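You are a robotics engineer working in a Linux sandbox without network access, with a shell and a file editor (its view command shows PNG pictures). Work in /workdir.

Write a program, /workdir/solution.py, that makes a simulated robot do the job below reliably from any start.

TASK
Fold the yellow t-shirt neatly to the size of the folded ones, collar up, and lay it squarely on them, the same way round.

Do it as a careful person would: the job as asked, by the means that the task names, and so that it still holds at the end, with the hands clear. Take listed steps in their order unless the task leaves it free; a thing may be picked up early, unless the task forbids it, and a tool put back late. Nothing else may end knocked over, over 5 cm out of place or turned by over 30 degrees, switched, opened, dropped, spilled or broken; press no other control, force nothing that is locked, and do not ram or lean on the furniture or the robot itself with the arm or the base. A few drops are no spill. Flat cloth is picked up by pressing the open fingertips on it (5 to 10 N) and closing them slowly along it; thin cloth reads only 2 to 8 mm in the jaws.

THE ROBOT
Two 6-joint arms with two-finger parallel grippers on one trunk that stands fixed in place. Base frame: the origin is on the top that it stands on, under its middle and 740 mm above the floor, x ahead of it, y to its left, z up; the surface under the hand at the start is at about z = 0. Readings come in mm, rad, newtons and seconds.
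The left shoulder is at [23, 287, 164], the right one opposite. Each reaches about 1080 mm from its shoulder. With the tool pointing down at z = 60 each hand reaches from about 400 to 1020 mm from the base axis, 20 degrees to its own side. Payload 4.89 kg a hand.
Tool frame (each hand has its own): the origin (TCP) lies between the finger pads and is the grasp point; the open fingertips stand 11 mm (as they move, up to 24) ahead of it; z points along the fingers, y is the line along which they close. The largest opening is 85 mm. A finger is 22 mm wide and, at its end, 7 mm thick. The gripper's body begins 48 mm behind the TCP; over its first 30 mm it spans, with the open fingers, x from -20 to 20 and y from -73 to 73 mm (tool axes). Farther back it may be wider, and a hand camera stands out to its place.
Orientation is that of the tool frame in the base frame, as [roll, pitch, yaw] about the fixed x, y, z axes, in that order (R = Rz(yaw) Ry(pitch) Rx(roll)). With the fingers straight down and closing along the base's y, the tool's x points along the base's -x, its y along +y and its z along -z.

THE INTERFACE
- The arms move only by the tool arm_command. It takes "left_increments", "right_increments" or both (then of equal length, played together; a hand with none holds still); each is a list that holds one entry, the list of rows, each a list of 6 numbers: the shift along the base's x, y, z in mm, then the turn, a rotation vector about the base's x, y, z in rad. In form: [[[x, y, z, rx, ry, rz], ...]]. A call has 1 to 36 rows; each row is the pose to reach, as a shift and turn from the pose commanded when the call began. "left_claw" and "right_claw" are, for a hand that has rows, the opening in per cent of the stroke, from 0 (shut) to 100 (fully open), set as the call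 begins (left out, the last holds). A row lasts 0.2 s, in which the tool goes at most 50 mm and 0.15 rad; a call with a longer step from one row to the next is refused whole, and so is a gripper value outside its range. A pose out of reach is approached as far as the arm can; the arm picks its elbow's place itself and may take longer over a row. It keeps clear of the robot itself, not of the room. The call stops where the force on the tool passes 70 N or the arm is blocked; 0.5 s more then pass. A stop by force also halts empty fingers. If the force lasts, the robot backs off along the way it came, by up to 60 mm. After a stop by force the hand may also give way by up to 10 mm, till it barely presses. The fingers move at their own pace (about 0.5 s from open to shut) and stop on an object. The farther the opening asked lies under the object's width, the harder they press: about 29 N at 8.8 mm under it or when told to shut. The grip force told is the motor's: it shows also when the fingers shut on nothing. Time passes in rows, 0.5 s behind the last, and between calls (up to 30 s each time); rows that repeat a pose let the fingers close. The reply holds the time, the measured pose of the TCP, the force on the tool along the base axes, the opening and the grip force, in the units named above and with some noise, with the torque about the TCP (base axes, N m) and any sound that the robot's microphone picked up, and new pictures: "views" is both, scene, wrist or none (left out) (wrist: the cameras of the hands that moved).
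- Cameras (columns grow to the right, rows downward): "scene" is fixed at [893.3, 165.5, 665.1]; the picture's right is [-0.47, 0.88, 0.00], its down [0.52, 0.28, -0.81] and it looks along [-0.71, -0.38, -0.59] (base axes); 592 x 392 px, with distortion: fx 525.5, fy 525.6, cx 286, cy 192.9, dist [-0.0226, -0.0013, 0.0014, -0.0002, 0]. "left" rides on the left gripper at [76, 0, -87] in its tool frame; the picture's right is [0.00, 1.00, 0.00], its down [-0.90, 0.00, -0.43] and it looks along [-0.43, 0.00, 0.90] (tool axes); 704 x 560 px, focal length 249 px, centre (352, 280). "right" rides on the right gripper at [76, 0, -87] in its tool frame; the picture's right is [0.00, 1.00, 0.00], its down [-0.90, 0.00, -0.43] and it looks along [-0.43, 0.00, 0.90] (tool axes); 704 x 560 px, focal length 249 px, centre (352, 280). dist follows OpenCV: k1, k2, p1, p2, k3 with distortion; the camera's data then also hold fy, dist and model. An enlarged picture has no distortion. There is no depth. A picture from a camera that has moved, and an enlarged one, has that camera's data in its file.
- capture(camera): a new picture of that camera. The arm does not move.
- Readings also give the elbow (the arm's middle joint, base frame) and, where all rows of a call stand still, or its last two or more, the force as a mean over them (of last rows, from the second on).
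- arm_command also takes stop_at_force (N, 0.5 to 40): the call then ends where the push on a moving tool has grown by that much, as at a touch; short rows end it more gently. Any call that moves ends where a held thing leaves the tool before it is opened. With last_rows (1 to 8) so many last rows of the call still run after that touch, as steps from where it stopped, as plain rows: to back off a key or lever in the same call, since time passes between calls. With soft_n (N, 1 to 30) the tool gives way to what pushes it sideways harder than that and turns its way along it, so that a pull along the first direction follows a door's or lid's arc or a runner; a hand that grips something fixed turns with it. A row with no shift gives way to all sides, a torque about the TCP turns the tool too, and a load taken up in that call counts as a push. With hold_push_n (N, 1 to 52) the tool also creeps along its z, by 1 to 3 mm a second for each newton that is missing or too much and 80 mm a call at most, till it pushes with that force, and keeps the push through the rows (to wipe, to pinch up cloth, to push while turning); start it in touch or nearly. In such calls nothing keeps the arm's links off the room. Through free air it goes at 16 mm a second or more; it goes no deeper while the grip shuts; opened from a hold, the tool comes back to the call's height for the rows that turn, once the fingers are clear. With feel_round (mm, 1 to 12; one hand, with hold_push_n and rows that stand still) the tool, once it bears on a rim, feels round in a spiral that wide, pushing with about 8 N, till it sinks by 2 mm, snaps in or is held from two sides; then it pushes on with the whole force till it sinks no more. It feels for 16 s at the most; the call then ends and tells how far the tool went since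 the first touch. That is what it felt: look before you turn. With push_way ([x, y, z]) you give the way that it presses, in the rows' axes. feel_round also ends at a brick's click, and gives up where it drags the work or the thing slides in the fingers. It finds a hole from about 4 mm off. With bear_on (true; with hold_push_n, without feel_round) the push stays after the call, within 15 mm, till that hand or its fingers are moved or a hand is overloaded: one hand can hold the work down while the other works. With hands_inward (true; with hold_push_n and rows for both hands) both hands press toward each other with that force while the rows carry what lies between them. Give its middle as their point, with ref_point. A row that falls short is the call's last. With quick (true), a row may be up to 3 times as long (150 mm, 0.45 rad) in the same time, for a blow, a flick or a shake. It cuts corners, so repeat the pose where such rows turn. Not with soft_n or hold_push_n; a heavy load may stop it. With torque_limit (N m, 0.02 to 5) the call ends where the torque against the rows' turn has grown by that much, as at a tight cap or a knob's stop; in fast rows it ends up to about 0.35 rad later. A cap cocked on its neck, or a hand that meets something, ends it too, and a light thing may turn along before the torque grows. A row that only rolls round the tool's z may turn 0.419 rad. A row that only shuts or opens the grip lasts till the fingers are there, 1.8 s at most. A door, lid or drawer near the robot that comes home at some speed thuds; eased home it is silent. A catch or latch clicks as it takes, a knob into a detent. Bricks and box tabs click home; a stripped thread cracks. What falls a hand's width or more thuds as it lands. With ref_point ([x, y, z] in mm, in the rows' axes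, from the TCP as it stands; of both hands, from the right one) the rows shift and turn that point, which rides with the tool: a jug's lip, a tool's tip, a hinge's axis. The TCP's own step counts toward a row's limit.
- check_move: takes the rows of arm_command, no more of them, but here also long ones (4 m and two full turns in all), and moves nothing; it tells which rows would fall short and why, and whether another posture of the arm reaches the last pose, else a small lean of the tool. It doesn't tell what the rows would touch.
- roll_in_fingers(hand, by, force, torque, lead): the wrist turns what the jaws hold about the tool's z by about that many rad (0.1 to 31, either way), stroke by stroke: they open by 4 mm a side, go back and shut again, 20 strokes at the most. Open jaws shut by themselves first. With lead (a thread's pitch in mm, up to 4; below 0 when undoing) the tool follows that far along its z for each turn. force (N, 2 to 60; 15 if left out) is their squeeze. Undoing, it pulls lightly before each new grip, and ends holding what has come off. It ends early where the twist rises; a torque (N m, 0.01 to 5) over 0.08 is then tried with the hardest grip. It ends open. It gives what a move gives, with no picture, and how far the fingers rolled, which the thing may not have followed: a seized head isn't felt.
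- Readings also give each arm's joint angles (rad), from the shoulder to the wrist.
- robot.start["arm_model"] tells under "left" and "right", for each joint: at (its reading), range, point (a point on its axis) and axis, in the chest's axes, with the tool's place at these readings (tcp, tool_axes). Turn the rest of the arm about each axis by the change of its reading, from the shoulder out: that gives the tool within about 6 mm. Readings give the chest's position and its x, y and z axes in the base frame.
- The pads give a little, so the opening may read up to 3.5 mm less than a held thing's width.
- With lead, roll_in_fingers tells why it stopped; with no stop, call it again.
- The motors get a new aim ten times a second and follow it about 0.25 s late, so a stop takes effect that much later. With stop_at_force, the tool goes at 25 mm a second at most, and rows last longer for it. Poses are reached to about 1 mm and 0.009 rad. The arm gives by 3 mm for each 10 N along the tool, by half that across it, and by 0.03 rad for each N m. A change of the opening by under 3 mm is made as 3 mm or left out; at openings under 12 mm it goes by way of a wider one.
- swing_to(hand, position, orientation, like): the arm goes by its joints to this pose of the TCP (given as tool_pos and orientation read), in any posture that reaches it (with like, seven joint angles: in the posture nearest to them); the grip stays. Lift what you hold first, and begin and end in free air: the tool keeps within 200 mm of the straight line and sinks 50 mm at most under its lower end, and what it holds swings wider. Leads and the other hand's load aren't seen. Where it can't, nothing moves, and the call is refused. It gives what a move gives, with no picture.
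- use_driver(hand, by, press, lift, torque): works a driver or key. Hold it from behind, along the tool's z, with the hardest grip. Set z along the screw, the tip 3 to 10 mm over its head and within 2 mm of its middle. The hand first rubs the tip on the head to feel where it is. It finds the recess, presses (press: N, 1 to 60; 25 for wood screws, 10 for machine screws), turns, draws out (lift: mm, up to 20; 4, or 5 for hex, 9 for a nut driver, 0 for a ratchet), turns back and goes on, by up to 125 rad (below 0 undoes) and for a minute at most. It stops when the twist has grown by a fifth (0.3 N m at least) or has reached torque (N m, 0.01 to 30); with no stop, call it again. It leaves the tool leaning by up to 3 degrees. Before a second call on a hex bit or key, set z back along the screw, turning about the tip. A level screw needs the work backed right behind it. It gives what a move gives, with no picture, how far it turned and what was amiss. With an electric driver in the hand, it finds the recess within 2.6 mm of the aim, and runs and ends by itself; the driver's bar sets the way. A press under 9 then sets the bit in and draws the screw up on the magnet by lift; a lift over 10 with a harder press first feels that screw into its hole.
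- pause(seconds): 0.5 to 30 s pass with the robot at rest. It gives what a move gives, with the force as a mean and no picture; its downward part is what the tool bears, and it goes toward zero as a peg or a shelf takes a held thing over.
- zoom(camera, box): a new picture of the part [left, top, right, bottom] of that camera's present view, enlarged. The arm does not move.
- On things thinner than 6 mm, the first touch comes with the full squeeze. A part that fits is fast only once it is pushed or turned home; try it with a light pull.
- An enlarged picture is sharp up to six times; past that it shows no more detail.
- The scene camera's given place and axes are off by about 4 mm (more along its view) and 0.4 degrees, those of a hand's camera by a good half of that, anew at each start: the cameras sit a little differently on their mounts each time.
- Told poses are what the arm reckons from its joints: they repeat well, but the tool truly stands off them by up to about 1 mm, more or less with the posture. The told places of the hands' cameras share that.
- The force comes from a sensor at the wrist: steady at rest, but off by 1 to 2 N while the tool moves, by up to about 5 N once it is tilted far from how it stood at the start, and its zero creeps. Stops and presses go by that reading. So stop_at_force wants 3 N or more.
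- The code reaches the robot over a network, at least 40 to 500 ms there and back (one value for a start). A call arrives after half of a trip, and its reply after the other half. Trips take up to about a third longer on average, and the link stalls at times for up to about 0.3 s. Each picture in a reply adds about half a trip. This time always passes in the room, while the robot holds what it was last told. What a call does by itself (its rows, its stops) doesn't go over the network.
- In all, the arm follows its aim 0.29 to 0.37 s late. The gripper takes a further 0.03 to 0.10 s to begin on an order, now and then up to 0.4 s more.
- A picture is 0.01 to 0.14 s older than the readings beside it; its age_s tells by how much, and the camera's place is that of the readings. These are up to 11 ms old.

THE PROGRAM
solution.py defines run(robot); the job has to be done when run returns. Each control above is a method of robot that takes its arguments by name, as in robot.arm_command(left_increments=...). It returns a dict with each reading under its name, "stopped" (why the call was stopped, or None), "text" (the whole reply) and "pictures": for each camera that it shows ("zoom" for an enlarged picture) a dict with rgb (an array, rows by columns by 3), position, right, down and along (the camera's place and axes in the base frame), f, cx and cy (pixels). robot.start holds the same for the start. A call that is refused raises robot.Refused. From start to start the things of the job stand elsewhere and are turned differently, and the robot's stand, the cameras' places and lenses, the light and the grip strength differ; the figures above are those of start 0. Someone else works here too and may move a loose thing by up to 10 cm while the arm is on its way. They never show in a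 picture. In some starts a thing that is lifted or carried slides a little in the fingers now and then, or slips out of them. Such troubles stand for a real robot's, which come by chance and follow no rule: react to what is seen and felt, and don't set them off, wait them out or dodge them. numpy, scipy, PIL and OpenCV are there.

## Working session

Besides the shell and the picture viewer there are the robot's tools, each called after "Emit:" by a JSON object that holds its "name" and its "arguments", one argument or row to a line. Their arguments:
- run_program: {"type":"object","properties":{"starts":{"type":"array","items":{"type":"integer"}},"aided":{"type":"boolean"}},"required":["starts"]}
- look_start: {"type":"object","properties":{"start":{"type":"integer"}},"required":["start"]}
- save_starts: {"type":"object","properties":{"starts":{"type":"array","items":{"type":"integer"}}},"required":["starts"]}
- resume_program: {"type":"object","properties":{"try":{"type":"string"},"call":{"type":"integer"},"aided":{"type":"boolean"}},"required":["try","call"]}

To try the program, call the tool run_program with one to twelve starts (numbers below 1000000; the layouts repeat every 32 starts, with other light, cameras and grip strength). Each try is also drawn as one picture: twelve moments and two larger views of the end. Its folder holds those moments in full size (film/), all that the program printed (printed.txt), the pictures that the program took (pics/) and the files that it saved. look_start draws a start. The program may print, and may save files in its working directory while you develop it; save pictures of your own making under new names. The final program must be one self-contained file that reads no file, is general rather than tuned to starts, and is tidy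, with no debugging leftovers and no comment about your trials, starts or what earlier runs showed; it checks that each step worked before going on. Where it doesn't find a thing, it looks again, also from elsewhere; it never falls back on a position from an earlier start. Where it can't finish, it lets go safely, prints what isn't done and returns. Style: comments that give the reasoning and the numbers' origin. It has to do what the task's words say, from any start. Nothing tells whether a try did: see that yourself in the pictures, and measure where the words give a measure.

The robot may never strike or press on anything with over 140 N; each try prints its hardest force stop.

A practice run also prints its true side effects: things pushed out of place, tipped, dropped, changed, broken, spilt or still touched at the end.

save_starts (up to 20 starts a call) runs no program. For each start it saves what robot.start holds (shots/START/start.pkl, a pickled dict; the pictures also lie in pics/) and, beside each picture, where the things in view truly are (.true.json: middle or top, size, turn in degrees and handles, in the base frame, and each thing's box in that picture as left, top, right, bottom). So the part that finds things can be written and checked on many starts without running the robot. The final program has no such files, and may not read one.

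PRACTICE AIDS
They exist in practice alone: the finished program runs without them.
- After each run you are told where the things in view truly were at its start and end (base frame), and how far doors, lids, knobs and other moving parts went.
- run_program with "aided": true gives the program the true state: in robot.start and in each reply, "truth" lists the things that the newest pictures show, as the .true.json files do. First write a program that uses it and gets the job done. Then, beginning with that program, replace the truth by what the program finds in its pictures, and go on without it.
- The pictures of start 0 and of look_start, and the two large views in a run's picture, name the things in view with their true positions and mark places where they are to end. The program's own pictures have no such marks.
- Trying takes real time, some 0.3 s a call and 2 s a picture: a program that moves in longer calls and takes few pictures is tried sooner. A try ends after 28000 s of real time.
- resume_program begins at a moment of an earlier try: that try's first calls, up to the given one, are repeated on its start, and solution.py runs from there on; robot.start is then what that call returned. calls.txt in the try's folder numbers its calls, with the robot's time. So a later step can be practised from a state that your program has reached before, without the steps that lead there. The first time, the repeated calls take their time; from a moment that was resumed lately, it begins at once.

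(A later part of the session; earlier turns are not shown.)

View /workdir/tmp/ov0.png

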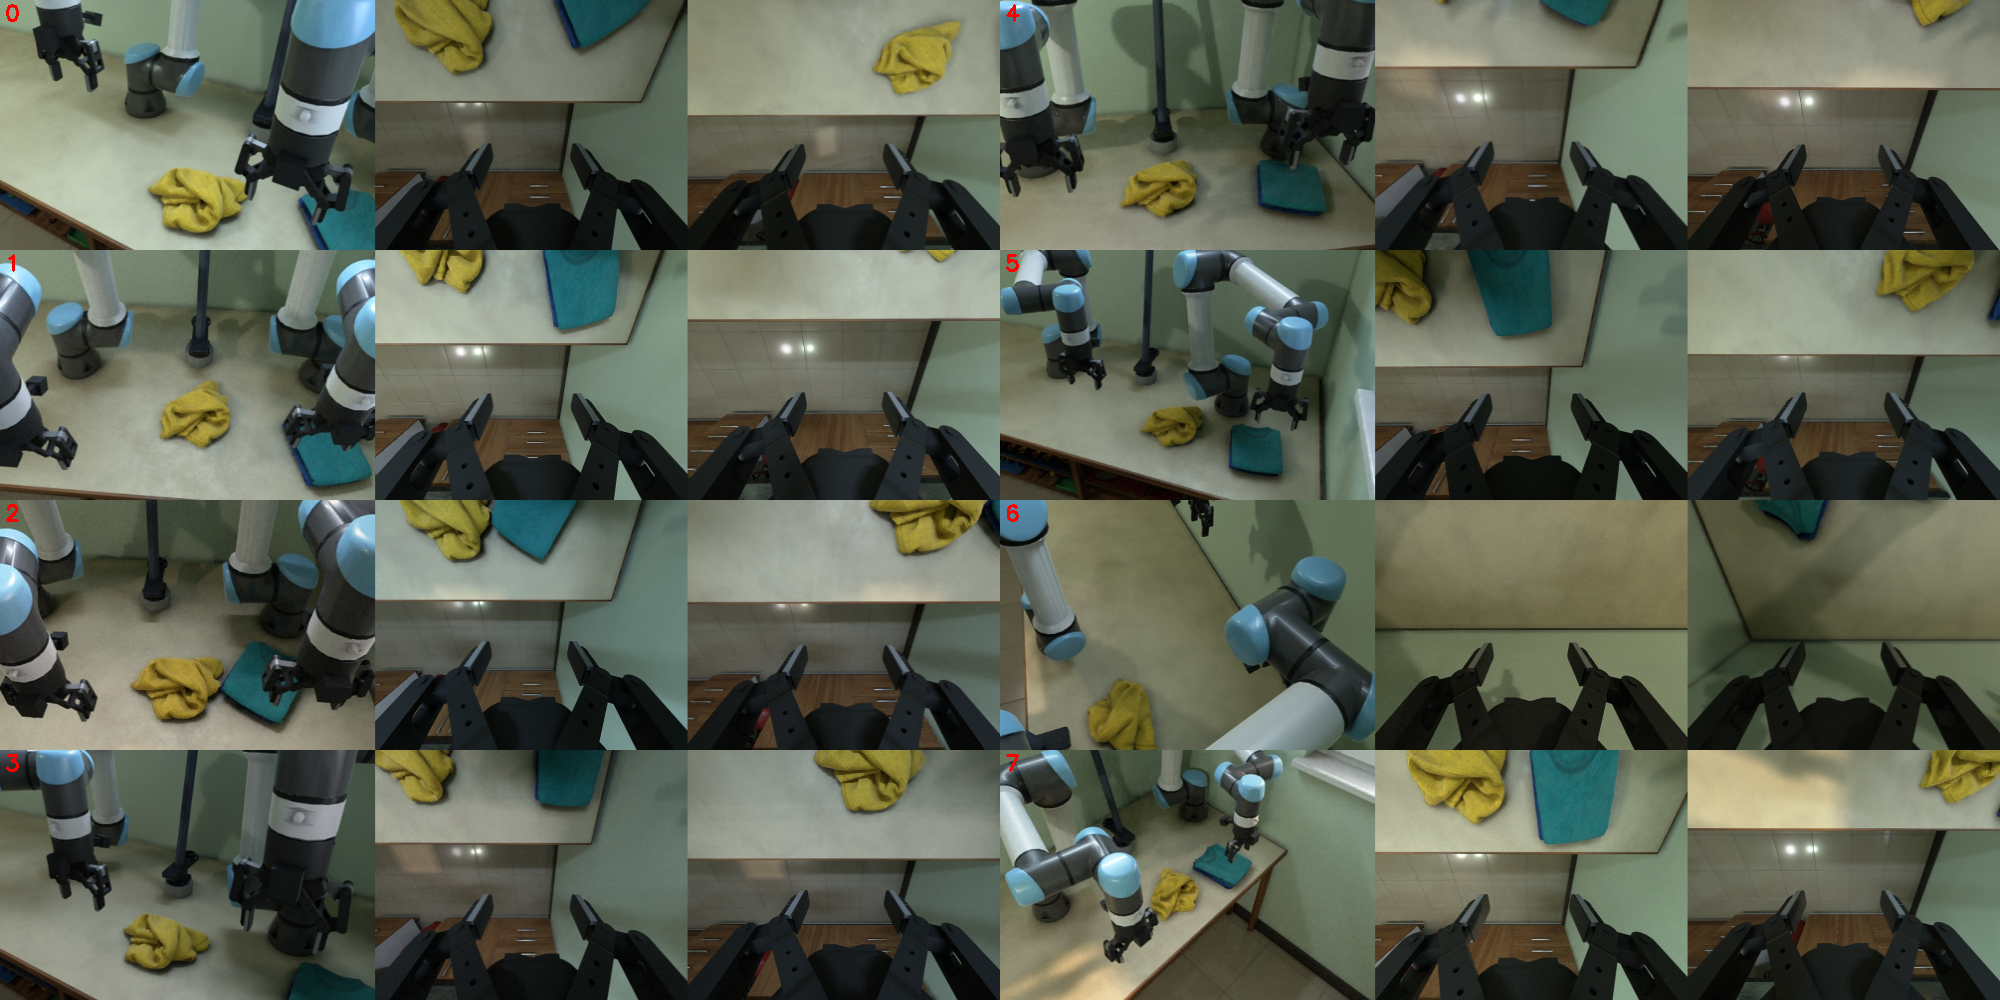

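View /workdir/tmp/ov1.png

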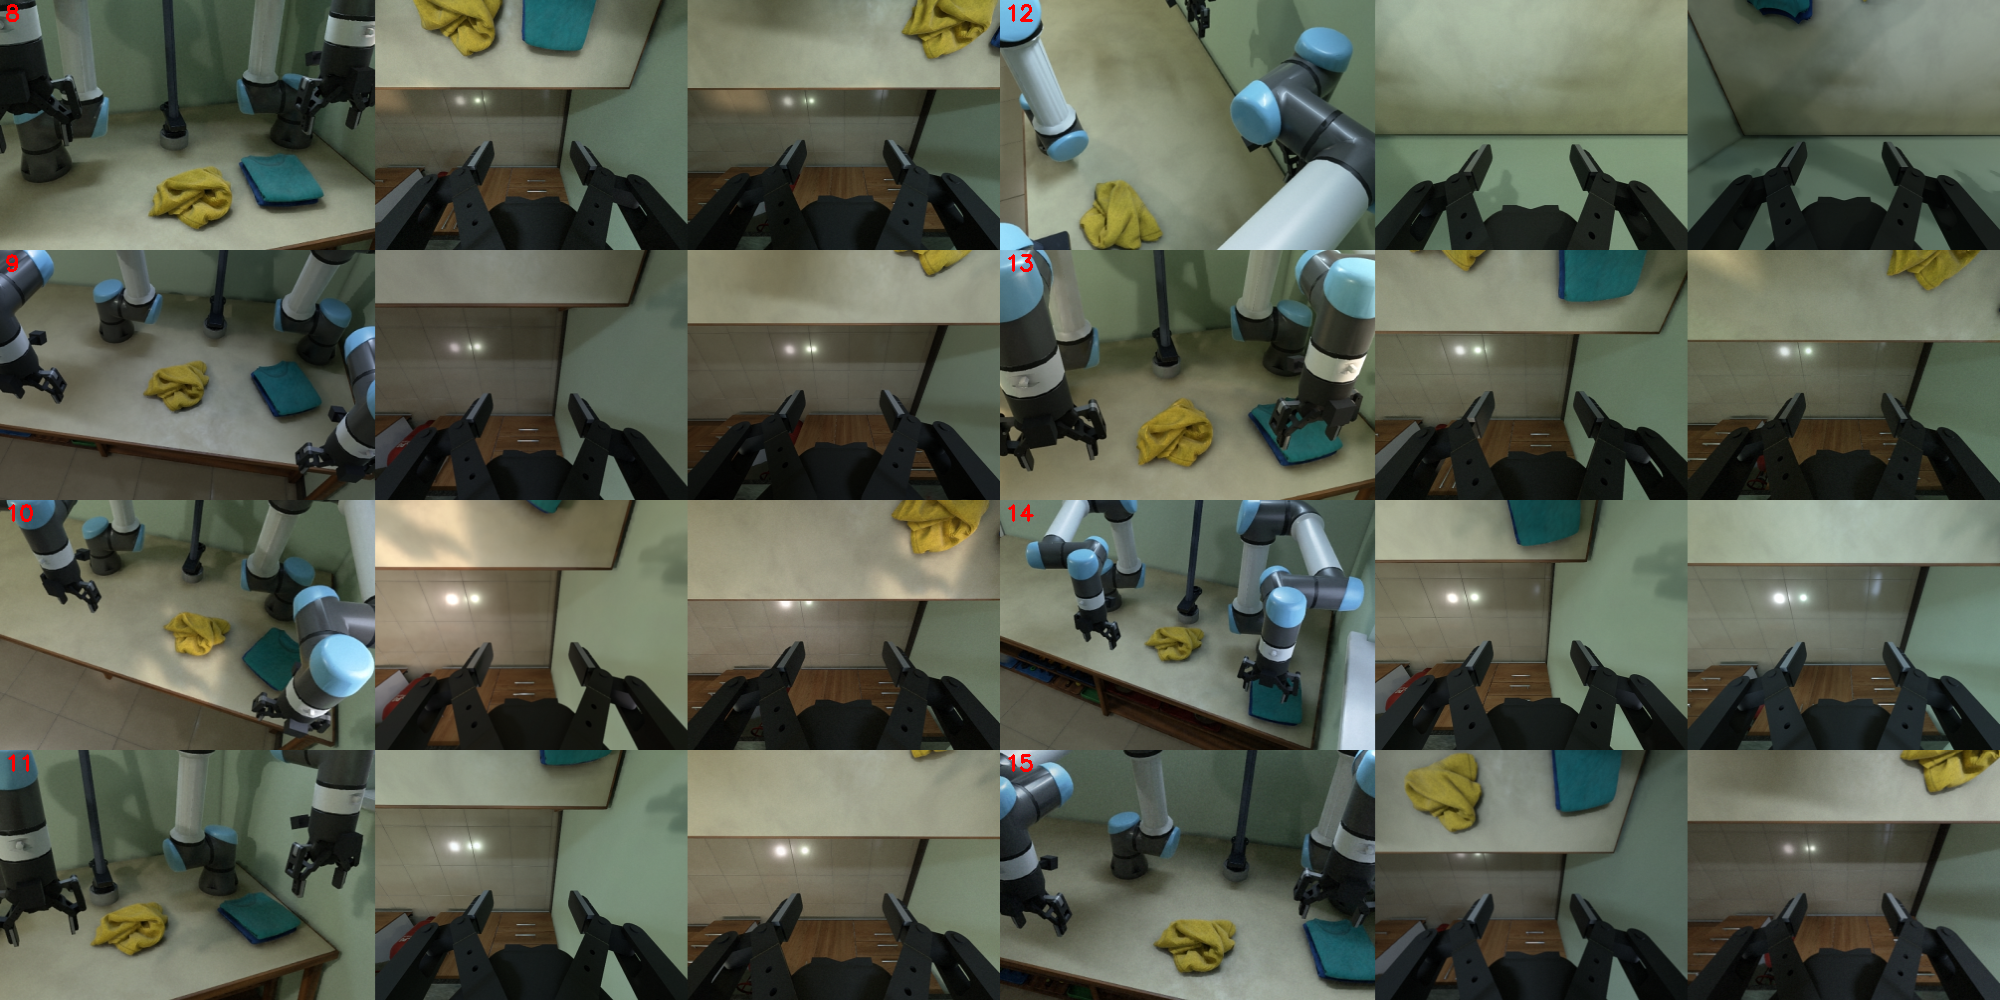

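View /workdir/tmp/ov2.png

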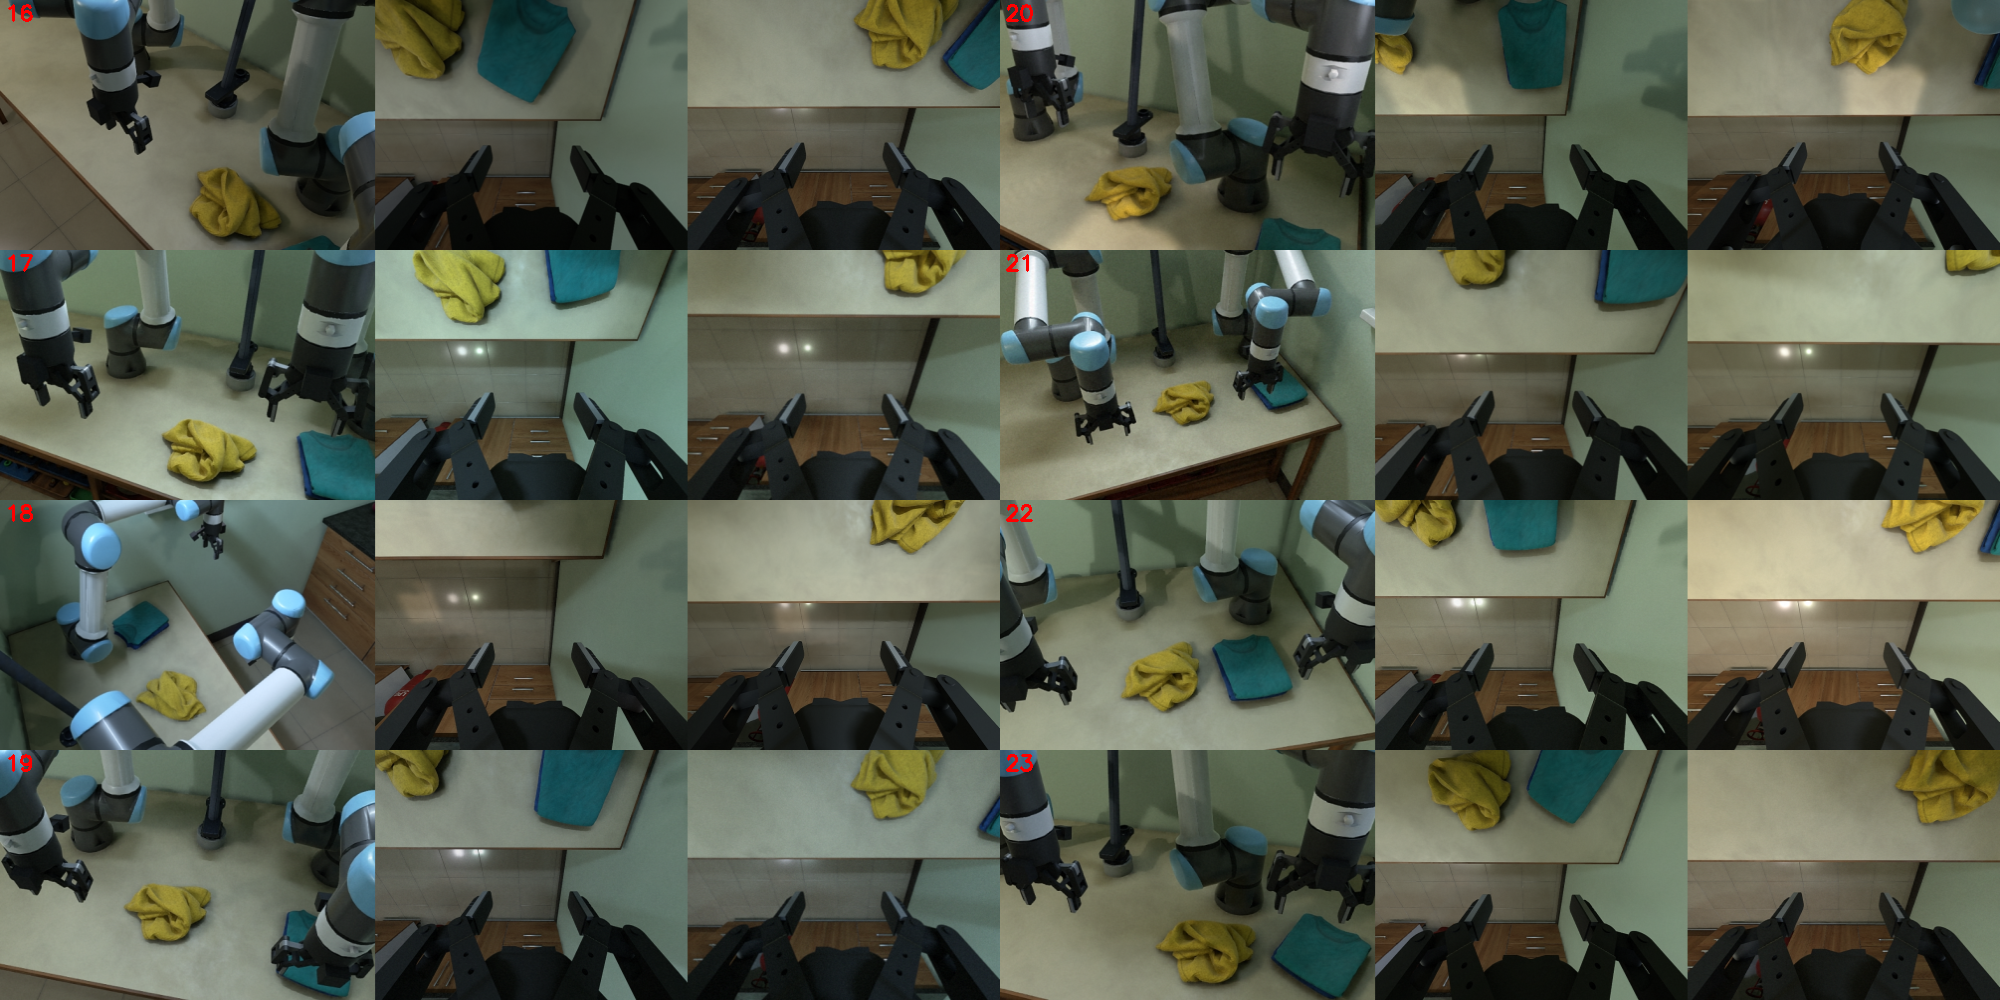

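View /workdir/tmp/ov3.png

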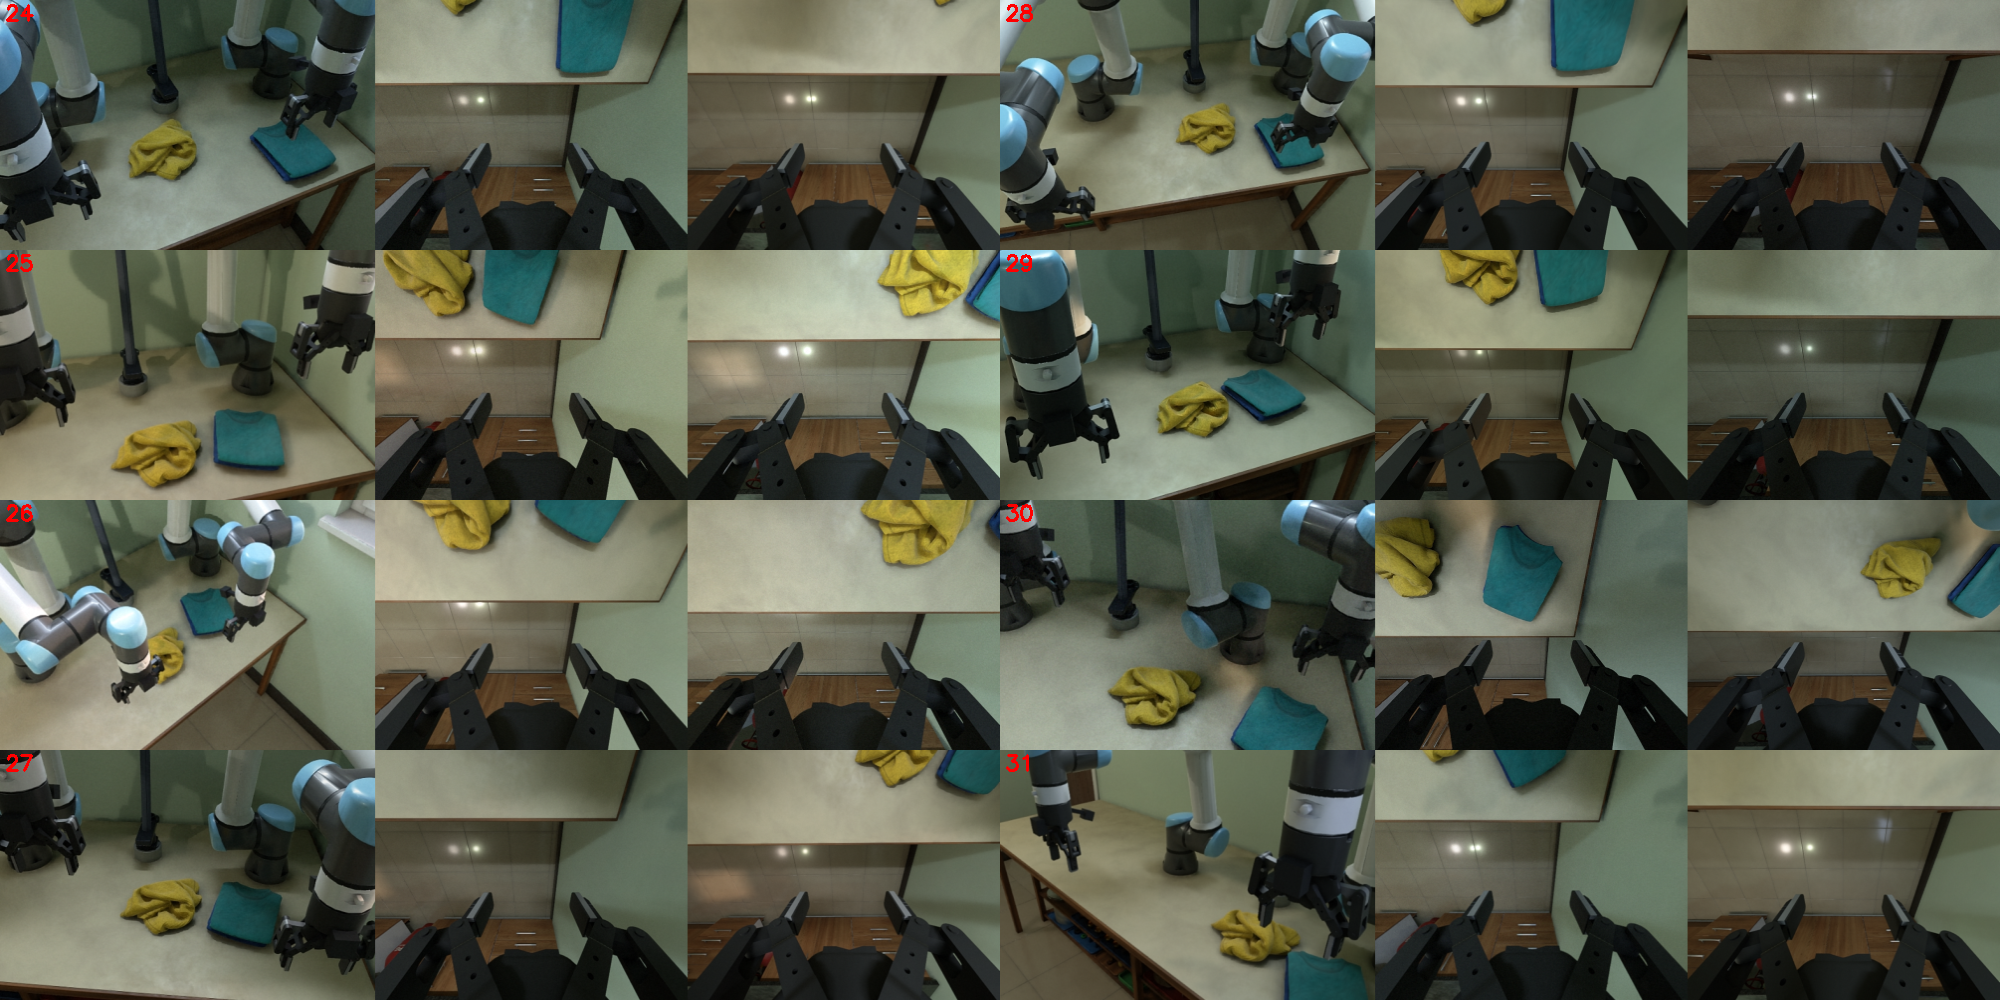

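```bash
cd /workdir; cat > dev/ov2.py <<'E'
import pickle,json,numpy as np,cv2
for s in range(32):
    th={}
    for c in ('scene','left','right'):
        for t in json.load(open(f'shots/{s}/pics/000_{c}.true.json'))['things']: th[t['name']]=t
    t=th['yellow t-shirt']; c=np.array(t['centre'])
    n=np.array(t['neck'])-c; a=np.arctan2(n[1],n[0]); R=np.array([[np.cos(a),np.sin(a),0],[-np.sin(a),np.cos(a),0],[0,0,1]])
    print(s,round(np.degrees(a)),np.round(np.hypot(*n[:2])),np.round((np.array(t['own_corners'])-c)@R.T)[:,:2].tolist(), list(th))
E
python3 dev/ov2.py | cut -c1-150
cat > solution.py <<'E'
import numpy as np, time, json
from scipy.spatial.transform import Rotation as Rot
def run(robot):
    st={'r':robot.start}
    def pose(h):
        r=st['r']; return np.array(r[h+'_tool_pos']),Rot.from_euler('xyz',r[h+'_orientation'])
    def go(h,p,R=None,claw=None,step=45,**k):
        p0,R0=pose(h); d=np.array(p)-p0; w=(R*R0.inv()).as_rotvec() if R is not None else np.zeros(3)
        n=int(max(1,np.ceil(np.linalg.norm(d)/step),np.ceil(np.linalg.norm(w)/.14)))
        rows=[list(np.r_[d,w]*(i+1)/n) for i in range(n)]
        a={h+'_increments':[rows]}
        if claw is not None: a[h+'_claw']=claw
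        t=time.time(); st['r']=r=robot.arm_command(**a,**k)
        print(h,np.round(p),'real',round(time.time()-t,1),'t',r['time_s'],r[h+'_tool_pos'],r[h+'_force'],r[h+'_opening'],r['stopped'])
        return r
    down=Rot.from_euler('xyz',[np.pi,0,np.pi])
    t=[t for t in robot.start['truth'] if 'yellow' in t['name']][0]
    print(robot.start['truth'])
    c=np.array(t['centre'])
    go('left',[450,350,350])
    r=go('right',[c[0]+60,c[1],300],Rot.from_euler('y',0.44)*down,views='both')
    print(r['text'])
    n=np.array(t['neck'])
    g=n+(c-n)/np.linalg.norm(c-n)*25
    go('right',[g[0],g[1],100],down,claw=50)
    go('right',[g[0],g[1],0],stop_at_force=5,views='both')
    st['r']=r=robot.arm_command(right_increments=[[[0]*6]*6],right_claw=0,hold_push_n=7,views='both'); print(r['text'])
    go('right',[g[0],g[1],200],views='both')
    r=go('right',[350,-150,650],views='both'); print(r['text'],r['truth'])
    go('left',[400,300,400],Rot.from_euler('x',-1.2)*down,views='both')
    r=robot.pause(seconds=2); print(r)
    robot.capture(camera='scene')
E
```

```text
0 -94 115.0 [[-6.0, -17.0], [51.0, 17.0], [88.0, 38.0], [-73.0, -66.0]] ['yellow t-shirt', 'folded teal t-shirt', 'folded blue t-shirt']
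1 -65 115.0 [[-7.0, -18.0], [51.0, 16.0], [86.0, 38.0], [-74.0, -66.0]] ['yellow t-shirt', 'folded teal t-shirt', 'folded blue t-shirt']
2 -101 115.0 [[-7.0, -18.0], [51.0, 17.0], [88.0, 38.0], [-74.0, -66.0]] ['yellow t-shirt', 'folded teal t-shirt', 'folded blue t-shirt']
3 -106 115.0 [[-7.0, -19.0], [51.0, 16.0], [87.0, 38.0], [-74.0, -66.0]] ['yellow t-shirt', 'folded teal t-shirt', 'folded blue t-shirt']
4 -82 115.0 [[-7.0, -18.0], [51.0, 16.0], [87.0, 38.0], [-73.0, -67.0]] ['yellow t-shirt']
5 -75 115.0 [[-7.0, -18.0], [51.0, 17.0], [87.0, 38.0], [-73.0, -67.0]] ['yellow t-shirt', 'folded teal t-shirt', 'folded blue t-shirt']
6 70 116.0 [[-6.0, -18.0], [52.0, 16.0], [87.0, 38.0], [-73.0, -66.0]] ['yellow t-shirt', 'folded teal t-shirt', 'folded blue t-shirt']
7 -77 115.0 [[-6.0, -17.0], [51.0, 17.0], [87.0, 38.0], [-74.0, -66.0]] ['yellow t-shirt', 'folded teal t-shirt', 'folded blue t-shirt']
8 -89 115.0 [[-6.0, -17.0], [51.0, 17.0], [88.0, 38.0], [-74.0, -65.0]] ['yellow t-shirt', 'folded teal t-shirt', 'folded blue t-shirt']
9 -80 116.0 [[-6.0, -17.0], [52.0, 16.0], [88.0, 37.0], [-73.0, -65.0]] ['yellow t-shirt']
10 -101 115.0 [[-7.0, -18.0], [51.0, 16.0], [87.0, 38.0], [-74.0, -66.0]] ['yellow t-shirt', 'folded teal t-shirt', 'folded blue t-shirt']
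11 -95 115.0 [[-6.0, -18.0], [52.0, 17.0], [88.0, 38.0], [-74.0, -66.0]] ['yellow t-shirt']
12 93 115.0 [[-6.0, -18.0], [51.0, 16.0], [87.0, 38.0], [-74.0, -66.0]] ['yellow t-shirt']
13 -71 115.0 [[-6.0, -18.0], [51.0, 16.0], [87.0, 37.0], [-74.0, -66.0]] ['yellow t-shirt', 'folded teal t-shirt', 'folded blue t-shirt']
14 -83 115.0 [[-6.0, -18.0], [51.0, 17.0], [87.0, 38.0], [-73.0, -66.0]] ['yellow t-shirt', 'folded teal t-shirt', 'folded blue t-shirt']
15 -91 115.0 [[-7.0, -17.0], [51.0, 16.0], [87.0, 38.0], [-74.0, -66.0]] ['yellow t-shirt', 'folded teal t-shirt', 'folded blue t-shirt']
16 -113 115.0 [[-6.0, -18.0], [52.0, 16.0], [87.0, 38.0], [-73.0, -66.0]] ['yellow t-shirt', 'folded teal t-shirt', 'folded blue t-shirt']
17 -113 116.0 [[-6.0, -18.0], [52.0, 16.0], [87.0, 38.0], [-73.0, -65.0]] ['yellow t-shirt', 'folded teal t-shirt', 'folded blue t-shirt']
18 -66 115.0 [[-6.0, -18.0], [51.0, 17.0], [87.0, 38.0], [-74.0, -67.0]] ['yellow t-shirt', 'folded teal t-shirt']
19 -101 115.0 [[-7.0, -19.0], [51.0, 17.0], [86.0, 38.0], [-73.0, -66.0]] ['yellow t-shirt', 'folded teal t-shirt', 'folded blue t-shirt']
20 -68 116.0 [[-7.0, -18.0], [51.0, 17.0], [87.0, 38.0], [-74.0, -66.0]] ['yellow t-shirt', 'folded teal t-shirt', 'folded blue t-shirt']
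21 -104 114.0 [[-7.0, -18.0], [51.0, 16.0], [86.0, 38.0], [-74.0, -66.0]] ['yellow t-shirt', 'folded teal t-shirt', 'folded blue t-shirt']
22 -84 115.0 [[-7.0, -17.0], [51.0, 17.0], [86.0, 38.0], [-74.0, -66.0]] ['yellow t-shirt', 'folded teal t-shirt', 'folded blue t-shirt']
23 -97 115.0 [[-7.0, -18.0], [51.0, 17.0], [87.0, 38.0], [-74.0, -66.0]] ['yellow t-shirt', 'folded teal t-shirt', 'folded blue t-shirt']
24 -83 115.0 [[-6.0, -18.0], [51.0, 17.0], [87.0, 38.0], [-73.0, -67.0]] ['yellow t-shirt', 'folded teal t-shirt', 'folded blue t-shirt']
25 -96 116.0 [[-6.0, -18.0], [52.0, 16.0], [87.0, 38.0], [-73.0, -67.0]] ['yellow t-shirt', 'folded teal t-shirt', 'folded blue t-shirt']
26 -110 116.0 [[-6.0, -18.0], [52.0, 16.0], [87.0, 38.0], [-73.0, -66.0]] ['yellow t-shirt', 'folded teal t-shirt', 'folded blue t-shirt']
27 -84 115.0 [[-7.0, -17.0], [51.0, 17.0], [86.0, 38.0], [-74.0, -66.0]] ['yellow t-shirt', 'folded teal t-shirt', 'folded blue t-shirt']
28 -89 115.0 [[-6.0, -17.0], [51.0, 17.0], [87.0, 38.0], [-74.0, -65.0]] ['yellow t-shirt', 'folded teal t-shirt', 'folded blue t-shirt']
29 -82 115.0 [[-7.0, -18.0], [51.0, 16.0], [87.0, 37.0], [-74.0, -66.0]] ['yellow t-shirt', 'folded teal t-shirt', 'folded blue t-shirt']
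30 -100 115.0 [[-7.0, -18.0], [51.0, 16.0], [87.0, 38.0], [-73.0, -67.0]] ['yellow t-shirt', 'folded teal t-shirt', 'folded blue t-shirt']
31 -92 115.0 [[-7.0, -17.0], [50.0, 17.0], [87.0, 38.0], [-74.0, -66.0]] ['yellow t-shirt', 'folded teal t-shirt']
```

Emit:
{"name": "run_program", "arguments": {
  "starts": [0],
  "aided": true
}}

```text
start 0: the program ran to its end; ended at 28 s after 10 calls; force stops 0; side effects: child tee is still touched; picture: runs/004_start0/film.png
truly, at the start (base frame, mm): yellow t-shirt middle [361.0, -59.0, 26.0], its own corners (two of the hem, then the upper outer ends) [[344.0, -52.0, 1.0], [374.0, -111.0, 1.0], [393.0, -149.0, 5.0], [300.0, 18.0, 1.0]], the middle of its top edge [353.0, -174.0, 1.0], 24% lying open; folded teal t-shirt middle [279.0, 293.0, 31.0], turned 122.0 degrees; folded blue t-shirt middle [274.0, 288.0, 10.0], turned 120.0 degrees
truly, at the end (base frame, mm): yellow t-shirt middle [340.0, -147.0, 471.0], its own corners (two of the hem, then the upper outer ends) [[316.0, -145.0, 265.0], [356.0, -181.0, 277.0], [380.0, -191.0, 474.0], [282.0, -186.0, 425.0]], the middle of its top edge [359.0, -170.0, 609.0], 10% lying open; folded teal t-shirt middle [279.0, 293.0, 31.0], turned 122.0 degrees; folded blue t-shirt middle [274.0, 288.0, 10.0], turned 120.0 degrees
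omething outside); the commanded pose is now the measured one
{'stopped': None, 'text': 'time_s: 27.0\nleft_tool_pos: [437.0, 322.5, 360.6]\nleft_orientation: [-2.868, -0.002, 3.134]\nleft_force: [0.5, 0.7, 1.1]\nleft_mean force: [0.48, 0.68, 1.0]\nleft_torque: [-0.06, 0.09, -0.01]\nleft_opening: 85.0\nleft_grip_force: 0.1\nleft_joint angles: [-0.278, -0.325, 0.0, 1.806, 1.401, 1.309, -0.295]\nleft_elbow: [-68.0, 376.0, 566.9]\nright_tool_pos: [349.9, -149.9, 649.6]\nright_orientation: [3.135, -0.007, 3.139]\nright_force: [-0.1, 0.1, -0.8]\nright_mean force: [-0.06, 0.07, -0.83]\nright_torque: [0.01, -0.02, 0.0]\nright_opening: 3.9\nright_grip_force: 28.3\nright_joint angles: [0.4, 0.059, 0.0, 0.623, 0.681, 1.56, 0.401]\nright_elbow: [81.0, -403.9, 588.0]\nchest position: [0.2, 0.1, 164.0]\nchest axes: [[1.0, 0.0, 0.0], [0.0, 1.0, 0.0], [0.0, 0.0, 1.0]]\nhardest press of base, trunk or arm so far: 57 N\nstops so far: 1', 'time_s': 27.0, 'left_tool_pos': [437.0, 322.5, 360.6], 'left_orientation': [-2.868, -0.002, 3.134], 'left_force': [0.5, 0.7, 1.1], 'left_mean force': [0.48, 0.68, 1.0], 'left_torque': [-0.06, 0.09, -0.01], 'left_opening': 85.0, 'left_grip_force': 0.1, 'left_joint angles': [-0.278, -0.325, 0.0, 1.806, 1.401, 1.309, -0.295], 'left_elbow': [-68.0, 376.0, 566.9], 'right_tool_pos': [349.9, -149.9, 649.6], 'right_orientation': [3.135, -0.007, 3.139], 'right_force': [-0.1, 0.1, -0.8], 'right_mean force': [-0.06, 0.07, -0.83], 'right_torque': [0.01, -0.02, 0.0], 'right_opening': 3.9, 'right_grip_force': 28.3, 'right_joint angles': [0.4, 0.059, 0.0, 0.623, 0.681, 1.56, 0.401], 'right_elbow': [81.0, -403.9, 588.0], 'chest position': [0.2, 0.1, 164.0], 'chest axes': [[1.0, 0.0, 0.0], [0.0, 1.0, 0.0], [0.0, 0.0, 1.0]], 'hardest press of base, trunk or arm so far':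 '57 N', 'stops so far': 1, 'truth': [{'name': 'yellow t-shirt', 'centre': [340.0, -147.0, 471.0], 'corners': [[405.0, -118.0, 470.0], [341.0, -64.0, 301.0], [255.0, -162.0, 420.0], [357.0, -212.0, 367.0]], 'top_z': 651.0, 'own_corners': [[316.0, -145.0, 265.0], [356.0, -181.0, 277.0], [380.0, -191.0, 474.0], [282.0, -186.0, 425.0]], 'lies_open': 0.1, 'neck': [359.0, -170.0, 609.0]}, {'name': 'folded teal t-shirt', 'centre': [279.0, 293.0, 31.0], 'size': [189.0, 229.0, 21.0], 'yaw': 122.0, 'tilt': 0, 'foot_top_z': [21.0, 42.0]}, {'name': 'folded blue t-shirt', 'centre': [274.0, 288.0, 10.0], 'size': [189.0, 229.0, 21.0], 'yaw': 120.0, 'tilt': 0, 'foot_top_z': [-2.0, 22.0]}], 'pictures': {}}
```

```bash
cd /workdir; ls -R runs/004_start0 | head -80; cut -c1-300 runs/004_start0/printed.txt | grep -v '^\(left_\|right_\|chest\)'; cat runs/004_start0/calls.txt | cut -c1-200
```

```text
runs/004_start0:
calls.txt
film
film.png
pics
printed.txt
solution.py

runs/004_start0/film:
00_0s.png
01_4s.png
02_4s.png
03_11s.png
04_15s.png
05_17s.png
06_17s.png
07_21s.png
08_24s.png
09_27s.png
10_27s.png
11_28s.png

runs/004_start0/pics:
000_left.json
000_left.png
000_right.json
000_right.png
000_scene.json
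000_scene.png
002_right.json
002_right.png
002_scene.json
002_scene.png
004_right.json
004_right.png
004_scene.json
004_scene.png
005_right.json
005_right.png
005_scene.json
005_scene.png
006_right.json
006_right.png
006_scene.json
006_scene.png
007_right.json
007_right.png
007_scene.json
007_scene.png
008_left.json
008_left.png
008_scene.json
008_scene.png
010_scene.json
010_scene.png
[{'name': 'yellow t-shirt', 'centre': [361.0, -59.0, 26.0], 'corners': [[470.0, -102.0, 5.0], [429.0, 15.0, 31.0], [268.0, 38.0, 8.0], [320.0, -167.0, 8.0]], 'top_z': 73.0, 'own_corners': [[344.0, -52.0, 1.0], [374.0, -111.0, 1.0], [393.0, -149.0, 5.0], [300.0, 18.0, 1.0]], 'lies_open': 0.24, 'neck'
left [450 350 350] real 2.1 t 2.1 [450.2, 349.4, 350.0] [-0.1, 0.2, 0.7] 85.0 None
right [421. -59. 300.] real 3.4 t 4.3 [420.9, -59.3, 300.0] [1.2, -0.8, -0.2] 85.0 None
time_s: 4.3
right joints allow a turn about the tool's z of: [2.618, -3.316]
right [ 355. -150.  100.] real 2.8 t 7.0 [354.5, -149.7, 100.5] [0.2, 0.2, 0.3] 42.9 None
right [ 355. -150.    0.] real 23.9 t 11.1 [355.4, -149.5, 32.4] [0.3, -0.2, 2.2] 42.9 stopped in row 3 (right hand): the force on the tool changed by as much as was asked; the commanded pose now lies on the row's line, as far along as the tool got
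time_s: 15.1
right joints allow a turn about the tool's z of: [2.618, -3.316]
right [ 355. -150.  200.] real 18.4 t 17.3 [353.9, -150.2, 197.7] [0.2, 0.5, -0.8] 3.9 None
right [ 350 -150  650] real 25.6 t 20.9 [349.9, -149.9, 649.5] [0.2, 0.2, -1.0] 3.9 None
time_s: 20.9
right joints allow a turn about the tool's z of: [2.618, -3.316]
left [400 300 400] real 19.4 t 23.7 [436.7, 322.8, 360.6] [0.4, 0.5, 1.1] 85.0 stopped in row 4 (left hand): the arm was blocked (forearm on something outside); the commanded pose is now the measured one
{'stopped': None, 'text': 'time_s: 27.0\nleft_tool_pos: [437.0, 322.5, 360.6]\nleft_orientation: [-2.868, -0.002, 3.134]\nleft_force: [0.5, 0.7, 1.1]\nleft_mean force: [0.48, 0.68, 1.0]\nleft_torque: [-0.06, 0.09, -0.01]\nleft_opening: 85.0\nleft_grip_force: 0.1\nleft_joint angles: [-0.278, -0.325, 
1 2.1 s arm_command
2 4.3 s arm_command
3 7.0 s arm_command
4 11.1 s arm_command
5 15.1 s arm_command
6 17.3 s arm_command
7 20.9 s arm_command
8 23.7 s arm_command
9 27.0 s pause
10 27.4 s capture
```

View /workdir/runs/004_start0/film.png

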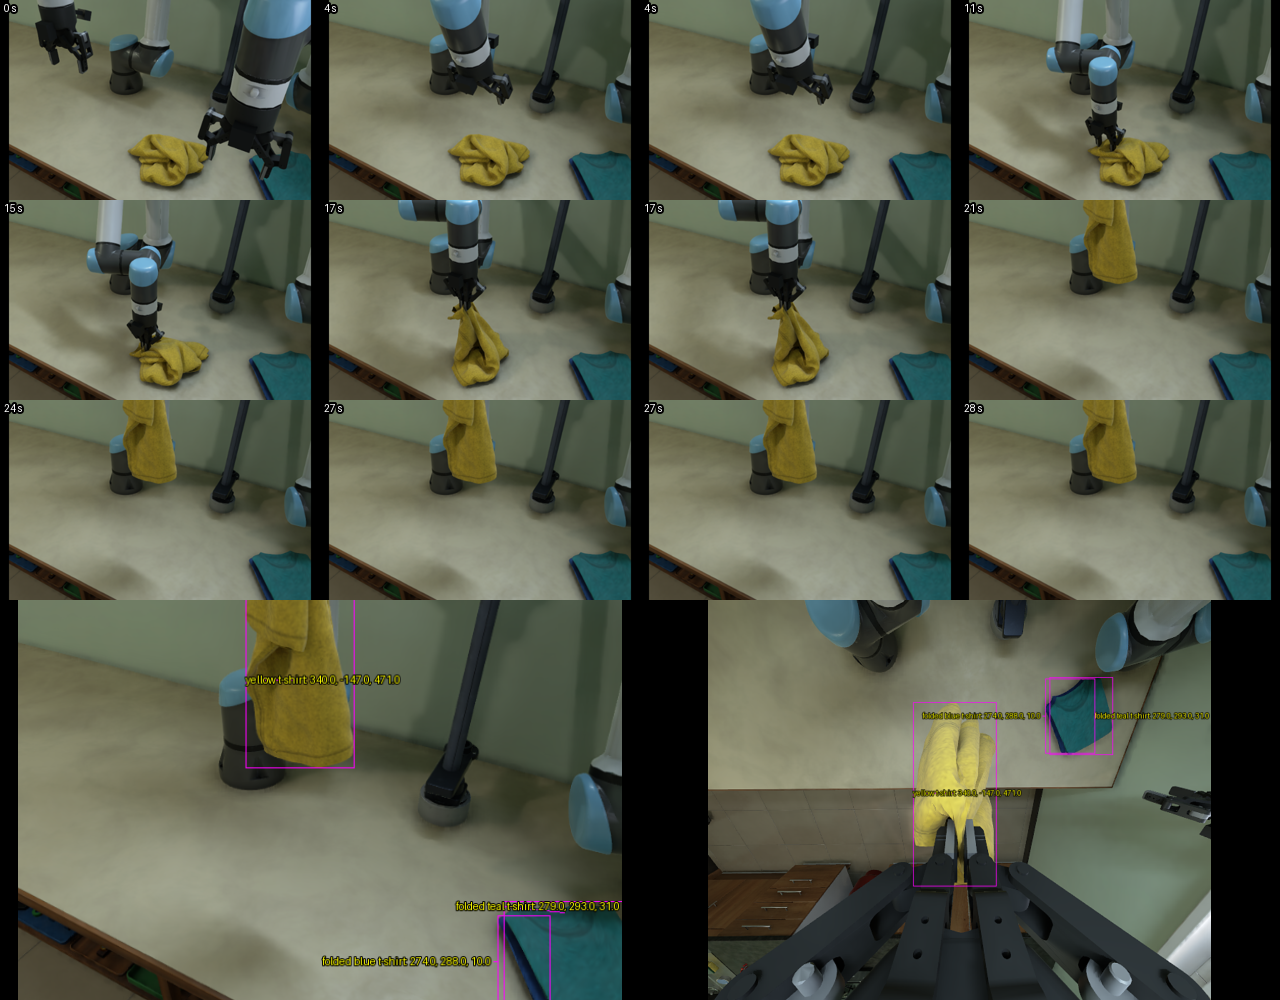

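```bash
cd /workdir; python3 -c "
import cv2,numpy as np
a=[cv2.imread('runs/004_start0/pics/'+n+'.png') for n in ('002_right','005_right','006_right','007_right')]
cv2.imwrite('tmp/a.png',np.vstack([np.hstack(a[:2]),np.hstack(a[2:])]))"; grep -n -A16 '^time_s: 15' runs/004_start0/printed.txt | cut -c1-250
```

```text
26:time_s: 15.1
27-left_tool_pos: [450.4, 349.3, 350.0]
28-left_orientation: [3.141, 0.0, 3.142]
29-left_force: [0.1, 0.0, 0.5]
30-left_mean force: [0.05, -0.04, 0.63]
31-left_torque: [0.02, 0.01, 0.0]
32-left_opening: 85.0
33-left_grip_force: 0.0
34-left_joint angles: [-0.166, -0.283, 0.0, 1.803, 1.52, 1.571, -0.166]
35-left_elbow: [-54.9, 394.1, 572.0]
36-right_tool_pos: [355.5, -149.2, 29.8]
37-right_orientation: [3.133, -0.009, 3.139]
38-right_force: [0.0, 0.8, 6.0]
39-right_mean force: [-0.29, 0.37, 6.65]
40-right_torque: [-0.03, -0.04, 0.0]
41-right_opening: 3.9
42-right_grip_force: 28.8
```

View /workdir/tmp/a.png

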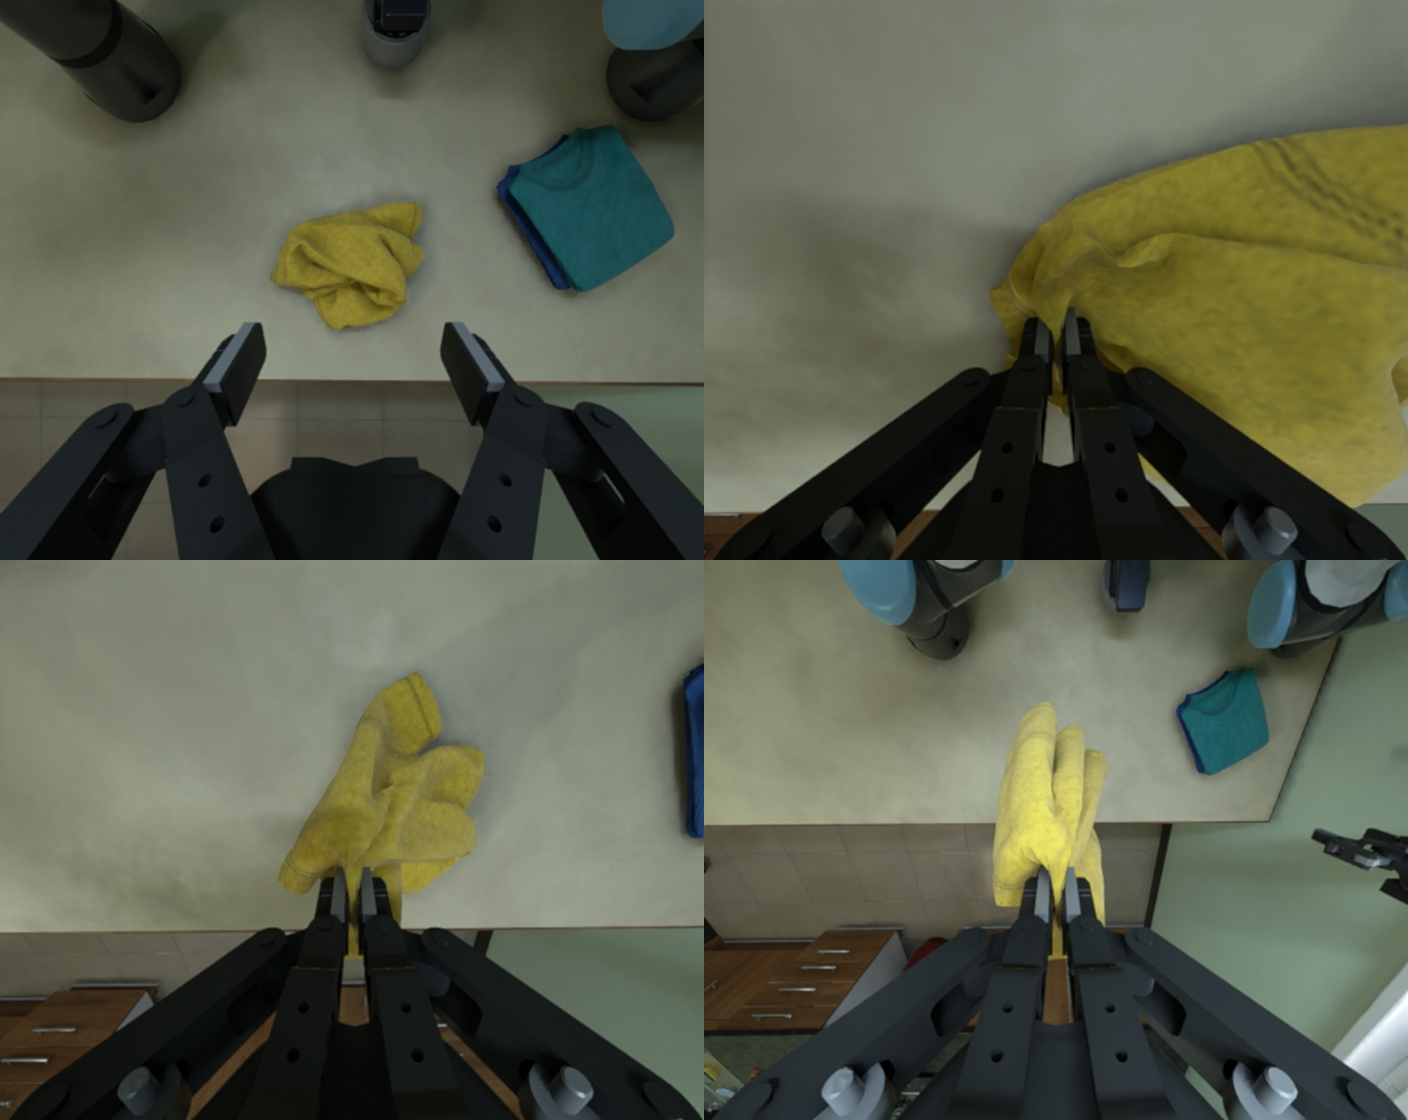

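```bash
cd /workdir; cat > dev/lib0.py <<'E'
import numpy as np, time, json, cv2
from scipy.spatial.transform import Rotation as Rot
DOWN=Rot.from_euler('xyz',[np.pi,0,np.pi])
def down(yaw=0,pitch=0,roll=0):
    return Rot.from_euler('z',yaw)*Rot.from_euler('y',pitch)*Rot.from_euler('x',roll)*DOWN
class Bot:
    def __init__(s,robot):
        s.robot=robot; s.r=robot.start; s.t0=time.time(); s.truth={}
        s.note(robot.start); print('begin wall',time.time())
    def note(s,r):
        for t in r.get('truth',[]) or []: s.truth[t['name']]=t
    def shirt(s): return s.truth['yellow t-shirt']
    def pose(s,h): return np.array(s.r[h+'_tool_pos']),Rot.from_euler('xyz',s.r[h+'_orientation'])
    def send(s,tag,**a):
        t=time.time(); s.r=r=s.robot.arm_command(**a); s.note(r)
        hs=[h for h in('left','right') if h+'_increments' in a]
        print(f"{tag} real {time.time()-t:.1f} t {r['time_s']}",*[f"| {h[0]} {r[h+'_tool_pos']} F{r[h+'_force']} o{r[h+'_opening']}" for h in hs],r['stopped'] or '',flush=True)
        return r
    def path(s,ways,step=45,turn=.14,claw=None,hold=0,tag='go',**k):
        # ways: hand -> list of (pos,rot)
        cur={h:s.pose(h) for h in ways}; p0=dict(cur); rows={h:[] for h in ways}
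        for i in range(len(next(iter(ways.values())))):
            n=1; seg={}
            for h in ways:
                p,R=ways[h][i]; p=np.array(p,float); R=cur[h][1] if R is None else R
                w=(R*cur[h][1].inv()).as_rotvec(); seg[h]=(p,R,w)
                n=max(n,int(np.ceil(np.linalg.norm(p-cur[h][0])/step)),int(np.ceil(np.linalg.norm(w)/turn)))
            for h in ways:
                p,R,w=seg[h]
                for j in range(1,n+1):
                    q=cur[h][0]+(p-cur[h][0])*j/n; Q=Rot.from_rotvec(w*j/n)*cur[h][1]
                    rows[h].append([float(v) for v in np.r_[q-p0[h][0],(Q*p0[h][1].inv()).as_rotvec()]])
                cur[h]=(p,R)
        a={h+'_increments':[rows[h]+[rows[h][-1]]*hold] for h in ways}
        if claw is not None:
            for h in ways: a[h+'_claw']=claw[h] if isinstance(claw,dict) else claw
        return s.send(tag,**a,**k)
    def go(s,h,p,R=None,**k): return s.path({h:[(p,R)]},**k)
    def still(s,hs,n,claw=None,tag='still',**k):
        a={h+'_increments':[[[0]*6]*n] for h in hs}
        if claw is not None: a.update({h+'_claw':claw for h in hs})
        return s.send(tag,**a,**k)
    def pinch(s,at,opening=45,force=7,top=40,**k):
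        s.path({h:[([p[0],p[1],max(130,min(s.pose(h)[0][2],200))],R),([p[0],p[1],top],R)] for h,(p,R) in at.items()},claw=opening,tag='over')
        s.still(list(at),2,hold_push_n=force,tag='press')
        return s.still(list(at),3,claw=0,hold_push_n=force,tag='shut',**k)
E
cat > dev/e2.py <<'E'
def run(robot):
    b=Bot(robot); t=b.shirt()
    c=np.array(t['centre']); n=np.array(t['neck']); g=n+(c-n)/np.linalg.norm(c-n)*20
    b.go('left',[400,250,400],down())
    b.pinch({'right':(g,down())},top=50)
    b.path({'right':[([g[0],g[1],480],None),([300,0,450],None),([300,-50,380],None),([300,-420,50],None)]},tag='drag')
    b.path({'right':[([300,-420,50],None),([300,-420,50],None),([330,-400,250],None),([330,-200,500],down())]},claw=100,views='both')
    t=b.shirt(); print(t)
    oc=np.array(t['own_corners']); c=np.array(t['centre'])
    i=int(np.argmax(oc[:2,2])); g=oc[i]+(c-oc[i])/np.linalg.norm(c-oc[i])*15
    b.pinch({'right':(g,down(np.pi/2*0))},top=45,views='wrist')
    b.path({'right':[([g[0],g[1],620],None),([300,-100,620],None)]},tag='lift',views='both',hold=3)
    print(b.shirt()); print('end wall',time.time())
E
cat dev/lib0.py dev/e2.py > solution.py
```

```text
(no output)
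```

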